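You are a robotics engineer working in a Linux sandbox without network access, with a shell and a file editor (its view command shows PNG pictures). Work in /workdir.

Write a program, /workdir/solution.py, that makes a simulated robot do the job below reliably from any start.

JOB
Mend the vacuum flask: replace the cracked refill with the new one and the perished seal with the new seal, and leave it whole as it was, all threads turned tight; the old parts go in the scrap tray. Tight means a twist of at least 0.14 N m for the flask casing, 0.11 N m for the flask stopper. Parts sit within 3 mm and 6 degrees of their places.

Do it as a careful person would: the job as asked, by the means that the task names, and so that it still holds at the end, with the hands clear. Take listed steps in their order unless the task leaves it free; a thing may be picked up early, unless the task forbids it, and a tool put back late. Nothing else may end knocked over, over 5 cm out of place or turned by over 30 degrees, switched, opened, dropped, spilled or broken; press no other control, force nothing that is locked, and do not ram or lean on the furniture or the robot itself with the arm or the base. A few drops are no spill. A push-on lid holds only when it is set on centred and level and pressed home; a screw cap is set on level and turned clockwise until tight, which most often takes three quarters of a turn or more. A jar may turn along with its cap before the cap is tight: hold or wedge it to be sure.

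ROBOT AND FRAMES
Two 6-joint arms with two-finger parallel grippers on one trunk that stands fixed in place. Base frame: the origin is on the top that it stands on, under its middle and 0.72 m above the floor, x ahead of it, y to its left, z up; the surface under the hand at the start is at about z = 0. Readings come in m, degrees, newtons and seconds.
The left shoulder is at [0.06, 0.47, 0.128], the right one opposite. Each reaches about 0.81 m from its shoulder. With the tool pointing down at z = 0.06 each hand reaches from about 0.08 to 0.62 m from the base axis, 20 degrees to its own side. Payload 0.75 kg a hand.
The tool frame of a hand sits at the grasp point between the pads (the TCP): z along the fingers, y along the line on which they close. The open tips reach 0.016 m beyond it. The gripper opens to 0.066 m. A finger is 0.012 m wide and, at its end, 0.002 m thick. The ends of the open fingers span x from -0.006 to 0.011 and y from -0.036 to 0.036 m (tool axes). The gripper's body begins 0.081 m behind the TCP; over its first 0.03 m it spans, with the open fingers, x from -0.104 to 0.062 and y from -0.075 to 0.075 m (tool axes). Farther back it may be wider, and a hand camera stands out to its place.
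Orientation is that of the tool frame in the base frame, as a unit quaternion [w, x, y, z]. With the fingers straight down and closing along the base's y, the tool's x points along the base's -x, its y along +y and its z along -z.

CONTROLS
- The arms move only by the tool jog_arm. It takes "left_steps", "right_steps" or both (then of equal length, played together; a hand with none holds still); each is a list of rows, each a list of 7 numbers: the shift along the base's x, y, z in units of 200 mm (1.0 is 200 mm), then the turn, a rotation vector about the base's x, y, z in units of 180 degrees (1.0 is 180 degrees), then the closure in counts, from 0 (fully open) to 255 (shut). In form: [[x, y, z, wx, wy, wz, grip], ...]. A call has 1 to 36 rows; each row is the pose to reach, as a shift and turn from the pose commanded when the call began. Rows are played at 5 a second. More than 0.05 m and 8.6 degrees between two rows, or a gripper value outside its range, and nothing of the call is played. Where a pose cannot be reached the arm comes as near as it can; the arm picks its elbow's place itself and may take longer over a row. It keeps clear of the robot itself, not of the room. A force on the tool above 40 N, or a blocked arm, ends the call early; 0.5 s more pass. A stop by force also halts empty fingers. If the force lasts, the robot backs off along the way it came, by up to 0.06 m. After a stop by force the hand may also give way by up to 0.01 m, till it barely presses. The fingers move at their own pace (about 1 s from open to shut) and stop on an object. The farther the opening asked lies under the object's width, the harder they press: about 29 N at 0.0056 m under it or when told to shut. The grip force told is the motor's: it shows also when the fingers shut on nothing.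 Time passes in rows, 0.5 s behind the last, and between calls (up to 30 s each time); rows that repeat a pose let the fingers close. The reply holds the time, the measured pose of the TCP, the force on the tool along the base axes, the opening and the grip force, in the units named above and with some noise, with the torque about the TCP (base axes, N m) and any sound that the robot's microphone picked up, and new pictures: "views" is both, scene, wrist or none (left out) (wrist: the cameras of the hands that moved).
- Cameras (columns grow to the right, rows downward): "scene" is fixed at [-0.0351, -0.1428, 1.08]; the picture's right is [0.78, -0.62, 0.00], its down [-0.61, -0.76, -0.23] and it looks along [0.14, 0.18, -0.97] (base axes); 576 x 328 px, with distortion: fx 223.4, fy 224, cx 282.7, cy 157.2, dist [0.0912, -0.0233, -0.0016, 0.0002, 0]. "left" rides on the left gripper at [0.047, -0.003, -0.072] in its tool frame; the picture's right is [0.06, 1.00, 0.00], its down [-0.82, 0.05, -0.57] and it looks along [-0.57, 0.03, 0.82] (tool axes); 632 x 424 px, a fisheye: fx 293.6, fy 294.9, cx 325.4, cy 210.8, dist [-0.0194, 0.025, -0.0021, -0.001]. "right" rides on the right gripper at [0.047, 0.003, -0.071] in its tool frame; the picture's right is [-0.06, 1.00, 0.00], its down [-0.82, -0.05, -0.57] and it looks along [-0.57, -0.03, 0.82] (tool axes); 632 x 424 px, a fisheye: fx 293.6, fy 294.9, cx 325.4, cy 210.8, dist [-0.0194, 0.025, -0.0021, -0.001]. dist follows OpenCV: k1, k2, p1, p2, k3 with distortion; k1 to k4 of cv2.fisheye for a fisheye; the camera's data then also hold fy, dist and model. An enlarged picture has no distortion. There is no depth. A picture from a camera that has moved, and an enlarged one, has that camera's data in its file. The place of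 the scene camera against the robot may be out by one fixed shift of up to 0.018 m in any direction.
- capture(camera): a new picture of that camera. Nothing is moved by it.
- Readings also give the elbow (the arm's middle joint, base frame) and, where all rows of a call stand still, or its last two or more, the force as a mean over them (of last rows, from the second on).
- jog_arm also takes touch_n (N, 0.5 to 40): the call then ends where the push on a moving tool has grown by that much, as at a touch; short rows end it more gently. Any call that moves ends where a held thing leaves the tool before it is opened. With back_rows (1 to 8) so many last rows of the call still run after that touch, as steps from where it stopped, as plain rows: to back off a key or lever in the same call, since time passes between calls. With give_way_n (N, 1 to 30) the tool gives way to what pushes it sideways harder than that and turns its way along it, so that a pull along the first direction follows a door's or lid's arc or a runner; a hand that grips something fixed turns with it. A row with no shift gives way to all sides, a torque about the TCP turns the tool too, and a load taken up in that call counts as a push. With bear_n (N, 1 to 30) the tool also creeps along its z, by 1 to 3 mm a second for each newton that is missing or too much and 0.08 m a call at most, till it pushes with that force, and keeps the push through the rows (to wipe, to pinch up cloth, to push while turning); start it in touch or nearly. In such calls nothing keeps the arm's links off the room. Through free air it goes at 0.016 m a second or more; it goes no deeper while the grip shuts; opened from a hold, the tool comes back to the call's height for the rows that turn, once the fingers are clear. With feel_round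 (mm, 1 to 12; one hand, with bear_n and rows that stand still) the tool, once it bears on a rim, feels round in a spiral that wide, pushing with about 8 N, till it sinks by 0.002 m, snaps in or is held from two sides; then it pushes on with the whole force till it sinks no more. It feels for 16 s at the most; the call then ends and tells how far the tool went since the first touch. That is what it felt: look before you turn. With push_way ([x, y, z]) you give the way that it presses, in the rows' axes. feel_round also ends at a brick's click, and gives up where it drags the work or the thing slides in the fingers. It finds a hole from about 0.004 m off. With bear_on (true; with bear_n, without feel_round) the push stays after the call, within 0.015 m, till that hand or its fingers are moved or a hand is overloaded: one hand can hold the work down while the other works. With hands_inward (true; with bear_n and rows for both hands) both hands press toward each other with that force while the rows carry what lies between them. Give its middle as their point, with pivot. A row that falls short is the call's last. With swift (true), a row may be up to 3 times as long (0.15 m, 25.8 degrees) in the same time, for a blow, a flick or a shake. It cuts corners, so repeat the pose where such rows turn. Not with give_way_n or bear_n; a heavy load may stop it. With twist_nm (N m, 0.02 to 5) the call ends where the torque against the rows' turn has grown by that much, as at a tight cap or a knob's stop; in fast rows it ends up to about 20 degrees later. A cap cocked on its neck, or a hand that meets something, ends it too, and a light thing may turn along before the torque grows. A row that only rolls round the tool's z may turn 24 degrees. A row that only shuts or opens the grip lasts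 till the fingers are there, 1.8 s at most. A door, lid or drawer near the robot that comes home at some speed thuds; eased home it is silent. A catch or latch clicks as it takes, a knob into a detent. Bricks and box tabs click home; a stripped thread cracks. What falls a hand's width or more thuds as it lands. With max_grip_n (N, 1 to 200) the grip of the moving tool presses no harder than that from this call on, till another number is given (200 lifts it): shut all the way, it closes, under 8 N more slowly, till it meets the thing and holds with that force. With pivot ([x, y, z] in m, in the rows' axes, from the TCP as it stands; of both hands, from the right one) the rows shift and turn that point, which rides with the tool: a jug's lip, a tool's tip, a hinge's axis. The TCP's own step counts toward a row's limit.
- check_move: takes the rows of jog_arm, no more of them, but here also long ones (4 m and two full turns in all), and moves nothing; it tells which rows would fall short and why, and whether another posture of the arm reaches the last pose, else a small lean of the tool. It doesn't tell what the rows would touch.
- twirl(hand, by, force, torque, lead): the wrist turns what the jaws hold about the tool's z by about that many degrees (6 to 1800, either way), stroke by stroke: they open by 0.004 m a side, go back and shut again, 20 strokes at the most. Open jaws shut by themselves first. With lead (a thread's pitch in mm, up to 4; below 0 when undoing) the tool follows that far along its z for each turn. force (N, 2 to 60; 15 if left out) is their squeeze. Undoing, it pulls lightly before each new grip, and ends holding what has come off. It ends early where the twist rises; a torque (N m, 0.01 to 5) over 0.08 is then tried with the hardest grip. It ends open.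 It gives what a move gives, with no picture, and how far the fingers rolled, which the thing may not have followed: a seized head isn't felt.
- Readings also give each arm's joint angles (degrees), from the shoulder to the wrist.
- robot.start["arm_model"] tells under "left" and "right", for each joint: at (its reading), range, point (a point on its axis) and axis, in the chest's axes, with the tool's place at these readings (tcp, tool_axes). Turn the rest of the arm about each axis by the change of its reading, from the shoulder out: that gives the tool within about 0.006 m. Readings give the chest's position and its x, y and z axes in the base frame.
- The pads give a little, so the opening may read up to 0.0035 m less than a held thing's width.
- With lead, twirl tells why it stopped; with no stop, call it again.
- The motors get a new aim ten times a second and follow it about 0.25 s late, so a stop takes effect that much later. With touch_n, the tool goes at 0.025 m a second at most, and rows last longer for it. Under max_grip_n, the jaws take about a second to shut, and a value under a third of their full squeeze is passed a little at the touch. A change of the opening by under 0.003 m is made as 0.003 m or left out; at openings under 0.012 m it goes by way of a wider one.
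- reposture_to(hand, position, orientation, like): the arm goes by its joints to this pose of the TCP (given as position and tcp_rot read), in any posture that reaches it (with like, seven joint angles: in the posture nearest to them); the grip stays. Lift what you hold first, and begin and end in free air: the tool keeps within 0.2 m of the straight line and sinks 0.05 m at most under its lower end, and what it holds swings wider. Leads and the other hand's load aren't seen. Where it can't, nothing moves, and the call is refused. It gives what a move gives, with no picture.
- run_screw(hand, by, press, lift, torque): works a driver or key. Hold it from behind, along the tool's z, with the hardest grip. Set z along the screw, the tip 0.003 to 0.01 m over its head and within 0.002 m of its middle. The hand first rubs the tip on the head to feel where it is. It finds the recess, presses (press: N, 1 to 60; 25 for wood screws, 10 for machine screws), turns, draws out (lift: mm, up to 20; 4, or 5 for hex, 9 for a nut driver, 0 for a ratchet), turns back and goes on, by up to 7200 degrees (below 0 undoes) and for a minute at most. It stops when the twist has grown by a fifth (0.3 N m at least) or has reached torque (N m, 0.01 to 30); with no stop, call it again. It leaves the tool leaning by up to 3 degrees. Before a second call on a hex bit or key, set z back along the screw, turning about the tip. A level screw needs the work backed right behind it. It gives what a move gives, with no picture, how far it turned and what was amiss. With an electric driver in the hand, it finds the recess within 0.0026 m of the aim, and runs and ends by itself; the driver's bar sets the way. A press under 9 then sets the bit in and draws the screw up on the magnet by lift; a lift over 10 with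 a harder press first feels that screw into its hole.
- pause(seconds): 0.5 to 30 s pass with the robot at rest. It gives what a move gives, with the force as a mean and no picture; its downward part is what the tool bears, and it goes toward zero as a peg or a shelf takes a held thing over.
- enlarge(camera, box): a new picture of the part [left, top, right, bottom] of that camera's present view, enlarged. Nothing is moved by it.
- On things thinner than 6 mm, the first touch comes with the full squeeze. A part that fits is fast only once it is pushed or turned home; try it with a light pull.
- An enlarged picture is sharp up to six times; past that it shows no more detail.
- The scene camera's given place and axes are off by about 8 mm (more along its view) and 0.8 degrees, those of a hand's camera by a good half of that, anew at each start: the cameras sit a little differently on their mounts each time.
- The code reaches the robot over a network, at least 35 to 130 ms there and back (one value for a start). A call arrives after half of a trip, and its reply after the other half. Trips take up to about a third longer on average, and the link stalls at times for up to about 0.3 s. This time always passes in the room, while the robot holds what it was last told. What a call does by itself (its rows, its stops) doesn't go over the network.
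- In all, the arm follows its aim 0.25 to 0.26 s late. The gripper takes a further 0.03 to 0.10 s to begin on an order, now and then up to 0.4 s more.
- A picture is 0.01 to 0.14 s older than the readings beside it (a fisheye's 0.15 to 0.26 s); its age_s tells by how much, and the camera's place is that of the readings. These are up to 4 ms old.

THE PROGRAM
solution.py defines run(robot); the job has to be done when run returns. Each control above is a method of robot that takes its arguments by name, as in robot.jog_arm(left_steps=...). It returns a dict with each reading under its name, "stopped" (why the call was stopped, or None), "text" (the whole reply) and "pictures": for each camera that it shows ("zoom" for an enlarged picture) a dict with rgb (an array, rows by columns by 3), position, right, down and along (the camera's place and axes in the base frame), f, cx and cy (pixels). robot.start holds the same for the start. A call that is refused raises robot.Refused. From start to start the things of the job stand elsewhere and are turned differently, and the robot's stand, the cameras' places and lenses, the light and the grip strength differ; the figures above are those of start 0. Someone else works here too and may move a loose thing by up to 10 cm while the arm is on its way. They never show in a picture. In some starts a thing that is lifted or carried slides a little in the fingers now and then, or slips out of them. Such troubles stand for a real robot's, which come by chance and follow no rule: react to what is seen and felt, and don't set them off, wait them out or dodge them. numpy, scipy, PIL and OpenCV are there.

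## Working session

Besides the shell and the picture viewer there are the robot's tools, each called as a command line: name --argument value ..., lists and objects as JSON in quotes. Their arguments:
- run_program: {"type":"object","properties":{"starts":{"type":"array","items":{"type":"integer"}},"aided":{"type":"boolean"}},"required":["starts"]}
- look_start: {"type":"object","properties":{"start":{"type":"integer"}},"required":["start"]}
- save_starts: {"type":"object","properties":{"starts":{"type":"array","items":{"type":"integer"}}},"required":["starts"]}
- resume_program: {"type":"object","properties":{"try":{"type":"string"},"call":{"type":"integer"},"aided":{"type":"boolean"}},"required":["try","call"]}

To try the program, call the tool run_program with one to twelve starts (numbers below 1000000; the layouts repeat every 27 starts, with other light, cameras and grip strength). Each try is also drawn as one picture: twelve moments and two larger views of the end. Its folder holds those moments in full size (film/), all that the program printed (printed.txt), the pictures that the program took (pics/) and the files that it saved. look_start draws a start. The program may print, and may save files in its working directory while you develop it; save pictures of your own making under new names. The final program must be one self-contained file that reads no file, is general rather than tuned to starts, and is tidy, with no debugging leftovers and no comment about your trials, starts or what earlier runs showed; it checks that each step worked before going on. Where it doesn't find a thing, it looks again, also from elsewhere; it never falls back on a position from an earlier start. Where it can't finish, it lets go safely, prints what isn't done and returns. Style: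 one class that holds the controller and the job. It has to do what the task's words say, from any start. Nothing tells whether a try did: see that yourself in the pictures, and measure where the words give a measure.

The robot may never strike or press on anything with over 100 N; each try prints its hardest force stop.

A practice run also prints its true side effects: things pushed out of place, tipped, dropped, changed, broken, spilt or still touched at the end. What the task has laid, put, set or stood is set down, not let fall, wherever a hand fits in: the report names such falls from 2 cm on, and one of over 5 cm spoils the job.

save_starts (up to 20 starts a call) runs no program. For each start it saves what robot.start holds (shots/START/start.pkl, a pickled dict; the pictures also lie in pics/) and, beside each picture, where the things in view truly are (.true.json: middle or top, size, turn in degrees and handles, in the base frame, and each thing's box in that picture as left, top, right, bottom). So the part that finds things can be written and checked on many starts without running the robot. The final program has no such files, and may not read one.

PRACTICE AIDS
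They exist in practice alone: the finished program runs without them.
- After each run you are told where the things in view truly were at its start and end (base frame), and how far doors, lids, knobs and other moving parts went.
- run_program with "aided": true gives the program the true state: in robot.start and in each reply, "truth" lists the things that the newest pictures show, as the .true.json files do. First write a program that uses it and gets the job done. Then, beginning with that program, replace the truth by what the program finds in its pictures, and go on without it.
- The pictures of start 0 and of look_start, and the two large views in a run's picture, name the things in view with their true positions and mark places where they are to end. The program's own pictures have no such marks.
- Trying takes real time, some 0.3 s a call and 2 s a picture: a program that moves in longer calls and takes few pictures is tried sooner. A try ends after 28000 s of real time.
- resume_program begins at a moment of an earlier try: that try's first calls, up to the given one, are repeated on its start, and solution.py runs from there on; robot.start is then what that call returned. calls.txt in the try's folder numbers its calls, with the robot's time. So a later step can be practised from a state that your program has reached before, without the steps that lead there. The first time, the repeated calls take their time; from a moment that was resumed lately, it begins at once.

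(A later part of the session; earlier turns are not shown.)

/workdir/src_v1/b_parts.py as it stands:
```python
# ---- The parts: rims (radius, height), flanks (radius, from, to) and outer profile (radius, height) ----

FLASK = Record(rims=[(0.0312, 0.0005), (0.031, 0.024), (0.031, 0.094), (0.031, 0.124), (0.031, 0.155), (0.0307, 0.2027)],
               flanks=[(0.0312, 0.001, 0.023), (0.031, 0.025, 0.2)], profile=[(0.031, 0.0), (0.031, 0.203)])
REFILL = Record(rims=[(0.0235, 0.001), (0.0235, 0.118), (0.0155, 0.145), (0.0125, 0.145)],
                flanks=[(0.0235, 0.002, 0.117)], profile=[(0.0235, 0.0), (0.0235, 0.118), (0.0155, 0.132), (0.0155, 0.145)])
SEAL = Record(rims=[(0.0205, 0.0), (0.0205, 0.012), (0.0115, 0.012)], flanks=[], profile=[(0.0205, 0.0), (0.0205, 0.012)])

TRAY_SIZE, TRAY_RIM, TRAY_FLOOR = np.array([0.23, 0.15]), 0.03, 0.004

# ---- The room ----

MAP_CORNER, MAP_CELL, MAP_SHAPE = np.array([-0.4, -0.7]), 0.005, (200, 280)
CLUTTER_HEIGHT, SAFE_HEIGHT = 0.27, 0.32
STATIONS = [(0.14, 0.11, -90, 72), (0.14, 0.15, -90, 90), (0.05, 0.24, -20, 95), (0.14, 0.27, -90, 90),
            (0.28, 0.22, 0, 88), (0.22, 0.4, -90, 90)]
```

```bash
cd /workdir && wc -l src/*.py dev/*.py && cat src/a_head.py src/b_parts.py src/c_geom.py
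```

```text
    52 src/a_head.py
    51 src/b_parts.py
   278 src/c_geom.py
    95 src/d_map.py
   421 src/e_ctrl.py
    92 src/f_plan.py
   266 src/g_skills.py
    75 dev/bot.py
    42 dev/cal1.py
    23 dev/cal2.py
    26 dev/cal3.py
    86 dev/dbg.py
    37 dev/det.py
    19 dev/e1.py
    10 dev/e10.py
    25 dev/e11.py
    10 dev/e12.py
    14 dev/e13.py
    17 dev/e14.py
    14 dev/e15.py
    25 dev/e2.py
    20 dev/e3.py
    13 dev/e4.py
    13 dev/e5.py
    30 dev/e6.py
    19 dev/e7.py
     9 dev/e8.py
    14 dev/e9.py
   123 dev/fit.py
    22 dev/kin.py
    10 dev/lg.py
    98 dev/lib.py
    11 dev/off.py
    42 dev/plan.py
    34 dev/rims.py
    28 dev/rz.py
     2 dev/s6.py
     2 dev/s6b.py
    11 dev/st.py
    11 dev/t.py
    21 dev/x1.py
     4 dev/x2.py
    17 dev/x3.py
    13 dev/x4.py
     6 dev/x5.py
     8 dev/x6.py
    11 dev/x7.py
  2270 total
"""Mends the vacuum flask with two arms.

The hand on the side of the spare parts (the worker) handles things from above;
the hand on the side of the scrap tray (the holder) steadies the foot and takes
the old parts away. Things are found in the pictures of the hand cameras, and
each close look also refines a model of where the hands truly are.
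"""
from itertools import groupby
from types import SimpleNamespace as Record

import cv2
import numpy as np
from scipy.optimize import least_squares
from scipy.spatial import ConvexHull
from scipy.spatial.distance import cdist
from scipy.spatial.transform import Rotation

UP = np.array([0.0, 0.0, 1.0])
OPEN, SHUT = 0, 255

# ---- The robot (metres; points of a hand are in its tool frame) ----

SHOULDER = {"left": np.array([0.06, 0.47, 0.128]), "right": np.array([0.06, -0.47, 0.128])}
JOINT_SIGN = {"left": np.array([-1, 1, 1, -1, 1, -1]), "right": np.ones(6)}
JOINT_LOW = np.radians([-170, -100, 38, -165, -100, -168])
JOINT_HIGH = np.radians([170, 66, 168, 165, 122, 168])
UPPER_ARM, ELBOW_KINK = np.hypot(0.3, 0.05955), np.arctan2(0.05955, 0.3)
FOREARM, WRIST_TO_TCP = 0.3, 0.1997
WIDEST = 0.066
FINGERTIPS = np.array([0.0025, 0.0, 0.016])
PINCH = np.array([0.001, 0.0, 0.016])
CAMERA_AT = {"left": np.array([0.0472, -0.0028, -0.0715]), "right": np.array([0.0472, 0.0028, -0.0715])}
CAMERA_AXES = {
    "left": np.array([[0.06, 0.9982, 0.0], [-0.8174, 0.0492, -0.574], [-0.573, 0.0344, 0.8188]]).T,
    "right": np.array([[-0.06, 0.9982, 0.0], [-0.8174, -0.0492, -0.574], [-0.573, -0.0344, 0.8188]]).T,
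}
# Corners of a finger from its tip; the first five lie on the outline that the camera sees.
FINGER = 1e-3 * np.array([
    [14.05, 23.15, -46.7], [5, 1.6, 0], [5, 0, 0], [-5, 0, 0], [-21.9, 4.8, -46.5],
    [-5, 1.6, 0], [33, 31, -58], [33, 6, -58], [-31, 31, -58], [-31, 5, -58], [33, 31, -85], [-31, 5, -85]])
# Balls (x, y, z, radius) that cover one finger, and the rest of the hand.
FINGER_BALLS = 1e-3 * np.array([
    [2.5, 2, 10, 6], [3, 6, -4, 11], [4, 11, -24, 18], [-12, 17, -45, 18], [20, 17, -45, 18], [0, 17, -68, 22]])
HAND_BALLS = 1e-3 * np.array([
    [0, -55, -88, 26], [0, -20, -88, 26], [0, 20, -88, 26], [0, 55, -88, 26], [53, 0, -85, 17],
    [-80, 0, -120, 36], [-45, 0, -120, 25], [0, 0, -120, 38], [0, 0, -160, 38], [0, 0, -200, 42]])
POST_RADIUS, POST_HEIGHT = 0.055, 0.08
SHAFT_FOOT, SHAFT_WAY, SHAFT_RADIUS = np.array([0.0, 0.0, 0.06]), np.array([-0.287, 0.0, 0.958]), 0.03
# Usual size of an arm's errors: six joint offsets, a shift of its base, a turn of its camera.
ERROR_SIZE = np.r_[np.radians([1.5, 0.8, 0.8, 3, 3, 2]), [0.004] * 3, np.radians([0.5] * 3)]

ERROR_DRIFT = np.r_[np.radians([0.1, 0.15, 0.15, 0.35, 0.35, 0.35]), [0.0004] * 3, np.radians([0.02] * 3)]

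# ---- The parts ----


def round_part(grip, squeeze, profile, rims, flanks=(), marks=()):
    """A turned part, measured from the middle of its base.

    profile: its outer (radius, height) from the base up; rims: (radius, height) of its visible edges;
    flanks: (radius, from, to) of its straight sides; marks: (tone, height, ring, other ring), where
    the first ring of radii has more of that tone than the other one when it is seen from above.
    """
    return Record(grip=grip, squeeze=squeeze, profile=profile, rims=rims, flanks=flanks, marks=marks, dent=np.zeros(3),
                  radius=max(radius for radius, _ in profile), height=profile[-1][1],
                  stand_back=0.03 if profile[-1][0] > 0.03 else 0.0)


FLASK = round_part(0.135, 200, [(0.031, 0), (0.031, 0.203)],
                   [(0.0312, 0.0005), (0.031, 0.024), (0.031, 0.094), (0.031, 0.124), (0.031, 0.155), (0.0307, 0.2027)],
                   [(0.0312, 0.001, 0.023), (0.031, 0.025, 0.2)],
                   [("red", 0.03, (0, 0.031), (0.045, 0.06)), ("pale", 0.203, (0, 0.03), (0.04, 0.055))])
REFILL = round_part(0.09, 20, [(0.0235, 0), (0.0235, 0.116), (0.0145, 0.131), (0.0145, 0.1405), (0.0155, 0.141), (0.0155, 0.145)],
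                    [(0.0235, 0.005), (0.0233, 0.1155), (0.0156, 0.1443), (0.0122, 0.144)], [(0.0235, 0.005, 0.113)],
                    [("light", 0.145, (0.012, 0.016), (0, 0.01)), ("light", 0.145, (0.018, 0.03), (0, 0.01))])
SEAL = round_part(0.003, 3, [(0.0205, 0), (0.0205, 0.012)], [(0.0205, 0), (0.0203, 0.0118), (0.0115, 0.012)], [],
                  [("pale", 0.012, (0.013, 0.019), (0, 0.009)), ("pale", 0.012, (0.013, 0.019), (0.023, 0.03))])
CASING = round_part(0.111, 200, [(0.031, 0), (0.031, 0.179)],
                    [(0.031, 0.0003), (0.031, 0.07), (0.031, 0.1), (0.031, 0.131), (0.0307, 0.1787)], [(0.031, 0.001, 0.176)],
                    [("red", 0.006, (0, 0.031), (0.045, 0.06)), ("pale", 0.179, (0, 0.03), (0.04, 0.055))])
FOOT = round_part(0.013, 200, [(0.029, 0), (0.031, 0.002), (0.031, 0.024), (0.0269, 0.0245), (0.0269, 0.036)],
                  [(0.029, 0.0002), (0.0306, 0.024), (0.0261, 0.0357), (0.0245, 0.036)],
                  [(0.0311, 0.003, 0.022), (0.0269, 0.025, 0.034)])
STACK = round_part(0.144, 200, [(0.031, 0), (0.031, 0.024), (0.0265, 0.0245), (0.0265, 0.036), (0.0235, 0.0365), (0.0235, 0.128),
                                (0.0145, 0.143), (0.0145, 0.149), (0.0205, 0.1495), (0.0205, 0.161)],
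                   [(0.0306, 0.024), (0.0235, 0.1275), (0.0205, 0.149), (0.0203, 0.1608), (0.0115, 0.161)], [(0.0235, 0.04, 0.126)])
THINGS = [("flask", FLASK), ("casing", CASING), ("new refill", REFILL), ("new seal", SEAL), ("old seal", SEAL), ("foot", FOOT), ("old refill", STACK)]
TRAY_SIZE, TRAY_RIM, TRAY_FLOOR = np.array([0.23, 0.15]), 0.03, 0.004

# ---- The room ----

MAP_CORNER, MAP_CELL, MAP_SHAPE = np.array([-0.35, -0.65]), 0.0025, (380, 520)
CLUTTER_HEIGHT, SAFE_HEIGHT = 0.27, 0.32
STATIONS = [(0.14, 0.11, -90, 72), (0.14, 0.15, -90, 90), (0.05, 0.24, -20, 95), (0.14, 0.27, -90, 90),
            (0.28, 0.22, 0, 88), (0.22, 0.4, -90, 90)]

# ---- The job ----

HOVER, LIFTED, STROKE = 0.015, 0.29, 70
FOOT_HOLD, REFILL_HOLD = Record(height=0.013, dip=30, past=0.004, base=0.0), Record(height=0.08, dip=10, past=0.004, base=0.012)
SOCKET_FLOOR, SEAL_SEAT, THREAD_START = 0.012, 0.149, 0.03
ANY_DIP = (90, 75, 60, 50)
MOVING_RISK = 0.7

# ---- Geometry ----

def unit(vector):
    vector = np.asarray(vector, float)
    return vector / (np.linalg.norm(vector, axis=-1, keepdims=True) + 1e-12)


def turned(rotation_vector):
    return Rotation.from_rotvec(rotation_vector).as_matrix()


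def turn_between(start, end):
    """The rotation vector, in base axes, that takes one attitude to the other."""
    return Rotation.from_matrix(end @ start.T).as_rotvec()


def about(axis, angle):
    """Rotation matrices about axis number 0, 1 or 2, for any array of angles."""
    angle = np.asarray(angle, float)
    i, j = (axis + 1) % 3, (axis + 2) % 3
    matrix = np.zeros(angle.shape + (3, 3))
    matrix[..., axis, axis] = 1
    matrix[..., i, i] = matrix[..., j, j] = np.cos(angle)
    matrix[..., j, i], matrix[..., i, j] = np.sin(angle), -np.sin(angle)
    return matrix


def attitude(bearing, dip=90):
    """The tool's axes with the fingers toward a bearing and so many degrees below the level."""
    return about(2, np.radians(bearing)) @ about(1, np.radians(90 + np.asarray(dip, float)))


def toward(bearing):
    return about(2, np.radians(bearing))[..., 0]


def bearing_of(vector):
    return np.degrees(np.arctan2(vector[..., 1], vector[..., 0]))


def across(axis):
    """Two unit vectors at right angles to an axis and to each other."""
    first = unit(np.cross(axis, [1, 0, 0] if abs(axis[0]) < 0.9 else [0, 1, 0]))
    return first, np.cross(axis, first)


def grid(xs, ys, z=0.0):
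    x, y = np.meshgrid(xs, ys, indexing="ij")
    return np.stack([x, y, np.full(x.shape, float(z))], -1)


def gap_to_prism(sideways, points, height):
    """The distance of points from an upright prism, given their distance from it in plan."""
    above = points[..., 2] - height
    return np.hypot(np.maximum(sideways, 0), np.maximum(above, 0)) + np.minimum(np.maximum(sideways, above), 0)


def gap_to_cylinder(points, middle, radius, height):
    return gap_to_prism(np.linalg.norm(points[..., :2] - middle[:2], axis=-1) - radius, points, height)


def risk_of(gap):
    """How unwelcome a clearance is: nothing from 3 cm on, 1 at 1 cm."""
    return (np.maximum(0.03 - gap, 0) / 0.02) ** 3


def closure_for(width):
    return round(SHUT * (1 - width / WIDEST))


def forward(side, joints):
    """The TCP, the tool's axes, the elbow and the wrist at these joint angles."""
    q = np.moveaxis(joints * JOINT_SIGN[side], -1, 0)
    swing = about(2, q[0])
    elbow = SHOULDER[side] + (swing @ about(1, q[1] + ELBOW_KINK))[..., 2] * UPPER_ARM
    forearm = swing @ about(1, q[1] + q[2])
    wrist = elbow + forearm[..., 2] * FOREARM
    axes = forearm @ about(2, q[3]) @ about(1, q[4]) @ about(2, q[5])
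    return wrist + axes[..., 2] * WRIST_TO_TCP, axes, elbow, wrist


def inverse(side, tcp, axes, forearm_roll=0.0):
    """Joint angles for a pose, with the forearm's roll nearest to the given one; NaN out of reach."""
    wrist = tcp - axes[..., 2] * WRIST_TO_TCP - SHOULDER[side]
    swing = np.arctan2(wrist[..., 1], wrist[..., 0])
    cosine = ((wrist ** 2).sum(-1) - UPPER_ARM ** 2 - FOREARM ** 2) / (2 * UPPER_ARM * FOREARM)
    bend = np.arccos(np.where(np.abs(cosine) <= 1, cosine, np.nan))
    lean = (np.arctan2(np.hypot(wrist[..., 0], wrist[..., 1]), wrist[..., 2])
            - np.arctan2(FOREARM * np.sin(bend), UPPER_ARM + FOREARM * np.cos(bend)))
    m = np.swapaxes(about(2, swing) @ about(1, lean + bend), -1, -2) @ axes
    roll = forearm_roll * JOINT_SIGN[side][3]
    s = np.where(m[..., 0, 2] * np.cos(roll) + m[..., 1, 2] * np.sin(roll) >= 0, 1, -1)
    return JOINT_SIGN[side] * np.stack([
        swing, lean - ELBOW_KINK, bend + ELBOW_KINK, np.arctan2(s * m[..., 1, 2], s * m[..., 0, 2]),
        s * np.arccos(np.clip(m[..., 2, 2], -1, 1)), np.arctan2(s * m[..., 2, 1], -s * m[..., 2, 0])], -1)


# ---- Pictures ----

def make_view(picture):
    """A picture with its lens; the camera's place and axes are filled in by whoever knows them."""
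    return Record(rgb=picture["rgb"], focal=np.array([picture["f"], picture.get("fy", picture["f"])]),
                  centre=np.array([picture["cx"], picture["cy"]]),
                  fisheye=picture["dist"] if picture.get("model") == "fisheye" else None,
                  eye=None, axes=None, screens=[])


def project(view, points):
    local = (points - view.eye) @ view.axes
    if view.fisheye is None:
        return local[..., :2] / np.maximum(local[..., 2:], 1e-4) * view.focal + view.centre
    off_axis = np.linalg.norm(local[..., :2], axis=-1, keepdims=True) + 1e-12
    angle = np.arctan2(off_axis, local[..., 2:])
    bent = angle * np.polyval([*view.fisheye[3::-1], 1], np.minimum(angle, 1.5) ** 2)
    return local[..., :2] / off_axis * bent * view.focal + view.centre


def in_sight(view, points):
    """Which points lie in the picture and are not behind the hand's own fingers."""
    pixels, rays = project(view, points), points - view.eye
    seen = ((pixels > 3) & (pixels < np.array(view.rgb.shape[1::-1]) - 4)).all(-1)
    seen &= unit(rays) @ view.axes[:, 2] > 0.5
    for faces in view.screens:
        rate = rays @ faces[:, :3].T + 1e-12
        crossing = -(faces[:, :3] @ view.eye + faces[:, 3]) / rate
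        seen &= np.where(rate < 0, crossing, 0).max(-1) > np.where(rate > 0, crossing, 1).min(-1).clip(max=1)
    return seen


def sample(image, pixels):
    pixels = pixels.astype(np.float32)
    return cv2.remap(image, pixels[..., 0], pixels[..., 1], cv2.INTER_LINEAR, borderMode=cv2.BORDER_REPLICATE)


def smoothed(rgb, blur):
    return cv2.GaussianBlur(np.sqrt(rgb.astype(np.float32) / 255), (0, 0), blur)


def edge_frames(view, points, tangents):
    """The pixels of points on edges, with the directions across and along the edges."""
    pixels = project(view, points)
    along = unit(project(view, points + 1e-4 * tangents) - pixels)
    return pixels, along[:, ::-1] * [-1, 1], along


def nearest_edges(image, pixels, normals, along, reach):
    """The way along each normal to the likeliest edge, and that edge's contrast."""
    steps = np.arange(-reach - 1, reach + 1.01, 0.5)
    line = pixels[:, None] + steps[:, None] * normals[:, None]
    profile = sum(sample(image, line + k * along[:, None]) for k in range(-2, 3)) / 5
    slope, steps = np.linalg.norm(profile[:, 4:] - profile[:, :-4], axis=-1), steps[2:-2]
    before, here, after = slope[:, :-2], slope[:, 1:-1], slope[:, 2:]
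    merit = np.minimum(here, 0.12 + 0.1 * here) * np.exp(-0.5 * (steps[1:-1] / (0.7 * reach)) ** 2)
    merit *= (here >= before) & (here > after)
    best = np.arange(len(pixels)), merit.argmax(1)
    shift = 0.5 * (before - after)[best] / np.minimum((before - 2 * here + after)[best], -1e-9)
    return steps[1:-1][best[1]] + 0.5 * np.clip(shift, -1, 1), np.where(merit[best] > 0, here[best], 0)


def outline(view, shape, base, axis, count=64):
    """Points and tangents of the rims and flanks of a round part, where the camera can see them."""
    u, v = across(axis)
    eye = view.eye - base
    facing = np.arctan2(eye @ v, eye @ u)
    angles = facing + (np.arange(count) + 0.5) * 2 * np.pi / count
    spokes = np.outer(np.cos(angles), u) + np.outer(np.sin(angles), v)
    spokes -= np.outer(spokes @ shape.dent, shape.dent)
    points = [radius * spokes + z * axis for radius, z in shape.rims]
    tangents = [np.cross(axis, spokes)] * len(points)
    for radius, low, high in shape.flanks:
        heights = np.arange(low + 0.001, high, 0.002)
        half = np.arccos(min(1.0, radius / np.hypot(eye @ u, eye @ v)))
        for angle in (facing - half, facing + half) if half > 0.3 else ():
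            points.append(radius * (np.cos(angle) * u + np.sin(angle) * v) + np.outer(heights, axis))
            tangents.append(np.tile(axis, (len(heights), 1)))
    points, tangents = np.vstack(points), np.vstack(tangents)
    way = np.r_[np.arange(0.001, 0.02, 0.001), np.arange(0.02, 0.22, 0.002)]
    rays = points[:, None] + unit(eye - points)[:, None] * way[:, None]
    z = rays @ axis
    radii, heights = np.array(shape.profile).T
    rays = rays + (rays @ shape.dent)[..., None] * shape.dent / (1 - shape.dent @ shape.dent)
    inside = np.hypot(rays @ u, rays @ v) < np.interp(z, heights, radii) - 0.0005
    covered = (inside & (z > heights[0] + 0.0005) & (z < heights[-1] - 0.0005)).any(1)
    seen = ~covered & in_sight(view, points + base)
    return points[seen] + base, tangents[seen]


def match_roughly(view, shape, base, axis, doubt):
    """Tries many poses round a guess and narrows down on the one whose outline lies on edges."""
    random, image = np.random.default_rng(0), smoothed(view.rgb, 1.5)
    points, tangents = outline(view, shape, base, axis, 40)
    if len(points) < 10:
        return base, axis
    normals, top, root = edge_frames(view, points, tangents)[1], base + axis * shape.height, np.linalg.cholesky(doubt)
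    pixel_spread = view.focal[0] * np.sqrt(np.diag(doubt)[:3].max()) / np.linalg.norm(top - view.eye)
    best = np.zeros((1, 6))
    for width, share in ((12, 1.2), (7, 0.6), (4, 0.3), (2.5, 0.12)):
        step = normals * max(1.5, min(width, 0.6 * share * pixel_spread))
        tries = best[random.integers(len(best), size=900)] + random.normal(size=(900, 6)) * share
        tries[:len(best)] = best
        moves = tries @ root.T
        pixels = project(view, points + moves[:, None, :3] + np.cross(moves[:, None, 3:], points - top))
        contrast = np.linalg.norm(sample(image, pixels + step) - sample(image, pixels - step), axis=-1)
        best = tries[np.argsort(0.001 * (tries ** 2).sum(1) - np.minimum(contrast, 0.2).mean(1))[:12]]
    move = root @ best[0]
    axis = turned(move[3:]) @ axis
    return top + move[:3] - axis * shape.height, axis


def match(view, shape, base, axis, doubt):
    """Fits a round part to a picture, from a guess of its base and axis.

    The doubt of the guess, and that of the result, is a covariance of the part's top
    and of a small turn about it. The share tells how much of the outline lies on edges.
    """
    base, axis = match_roughly(view, shape, base, axis, doubt)
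    image, damping = smoothed(view.rgb, 0.8), np.linalg.inv(doubt)
    for reach in (6, 4, 3, 2, 2):
        points, tangents = outline(view, shape, base, axis)
        if len(points) < 20:
            return Record(base=base, axis=axis, share=0.0)
        pixels, normals, along = edge_frames(view, points, tangents)
        miss, contrast = nearest_edges(image, pixels, normals, along, reach)
        top, found = base + axis * shape.height, contrast > 0.025
        slide = np.stack([((project(view, points + 1e-5 * e) - pixels) * normals).sum(1) for e in np.eye(3)], 1) / 1e-5
        effect, step = np.hstack([slide, np.cross(points - top, slide)]), np.zeros(6)
        for _ in range(6):
            weight = found / (1 + ((miss - effect @ step) / max(0.6, reach / 4)) ** 2)
            knowledge = effect.T @ (effect * weight[:, None]) / 4
            step = np.linalg.solve(knowledge + damping, effect.T @ (miss * weight) / 4)
        axis = turned(step[3:]) @ axis
        base = top + step[:3] - axis * shape.height
    ray = top - view.eye
    depth = ray * (0.00015 + 0.2 * np.linalg.norm(ray) / view.focal[0]) / shape.radius
    doubt = np.linalg.inv(knowledge + 0.01 * damping) + loosely(0.0002, 0.17)
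    doubt[:3, :3] += np.outer(depth, depth)
    slack = np.maximum(1.2, 0.0003 * np.linalg.norm(slide, axis=1))
    share = float((found & (np.abs(miss - effect @ step) < slack)).mean())
    return Record(base=base, axis=axis, top=base + axis * shape.height, share=share, doubt=doubt)


def loosely(metres, degrees):
    """The doubt of a pose that is known to about so much."""
    return np.diag([metres] * 3 + [np.radians(degrees)] * 3) ** 2


def find_fingertips(view, opening):
    """The point between the fingertips as a view in tool axes shows it, and how well the fingers fit."""
    points, tangents = [], []
    for side in (-1, 1):
        corners = (FINGER + [0, opening / 2, 0]) * [1, side, 1]
        for start, end, shares in ((1, 0, np.linspace(0.03, 0.5, 12)), (2, 3, np.linspace(0.12, 0.88, 8)),
                                   (3, 4, np.linspace(0.03, 0.7, 14))):
            edge = corners[end] - corners[start]
            points.append(corners[start] + np.outer(shares, edge))
            tangents.append(np.tile(unit(edge) * side * (-1 if start == 1 else 1), (len(shares), 1)))
    points, tangents = np.vstack(points), np.vstack(tangents)
    image, zoom = smoothed(view.rgb, 0.8), view.focal[0] / 293
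    tries = FINGERTIPS + 1.2e-3 * (np.indices((31, 31, 31)).reshape(3, -1).T - 15)
    step = 2 * zoom * edge_frames(view, points + FINGERTIPS, tangents)[1]
    pixels, grey = project(view, points + tries[:, None]), image.mean(-1)
    merit = np.clip(sample(grey, pixels + step) - sample(grey, pixels - step), -0.1, 0.15).mean(1)

    def placed(x, corners=points):
        return (corners + 1e-3 * x[:3] - view.eye) @ turned([0.01 * x[3], 0, 0.01 * x[4]]) + view.eye

    def misses(x):
        return np.r_[((project(view, placed(x)) - edges) * normals).sum(1)[contrast > 0.04], 0.5 * x[3:]]

    x = np.r_[1e3 * tries[merit.argmax()], 0, 0]
    for reach in (4, 2.5, 2):
        pixels, normals, along = edge_frames(view, placed(x), tangents)
        miss, contrast = nearest_edges(image, pixels, normals, along, reach * zoom)
        edges = pixels + miss[:, None] * normals
        x = least_squares(misses, x, loss="cauchy", f_scale=0.5).x
    return placed(x, np.zeros(3)), (np.abs(misses(x)[:-2]) < 0.7).sum() / len(points)
```

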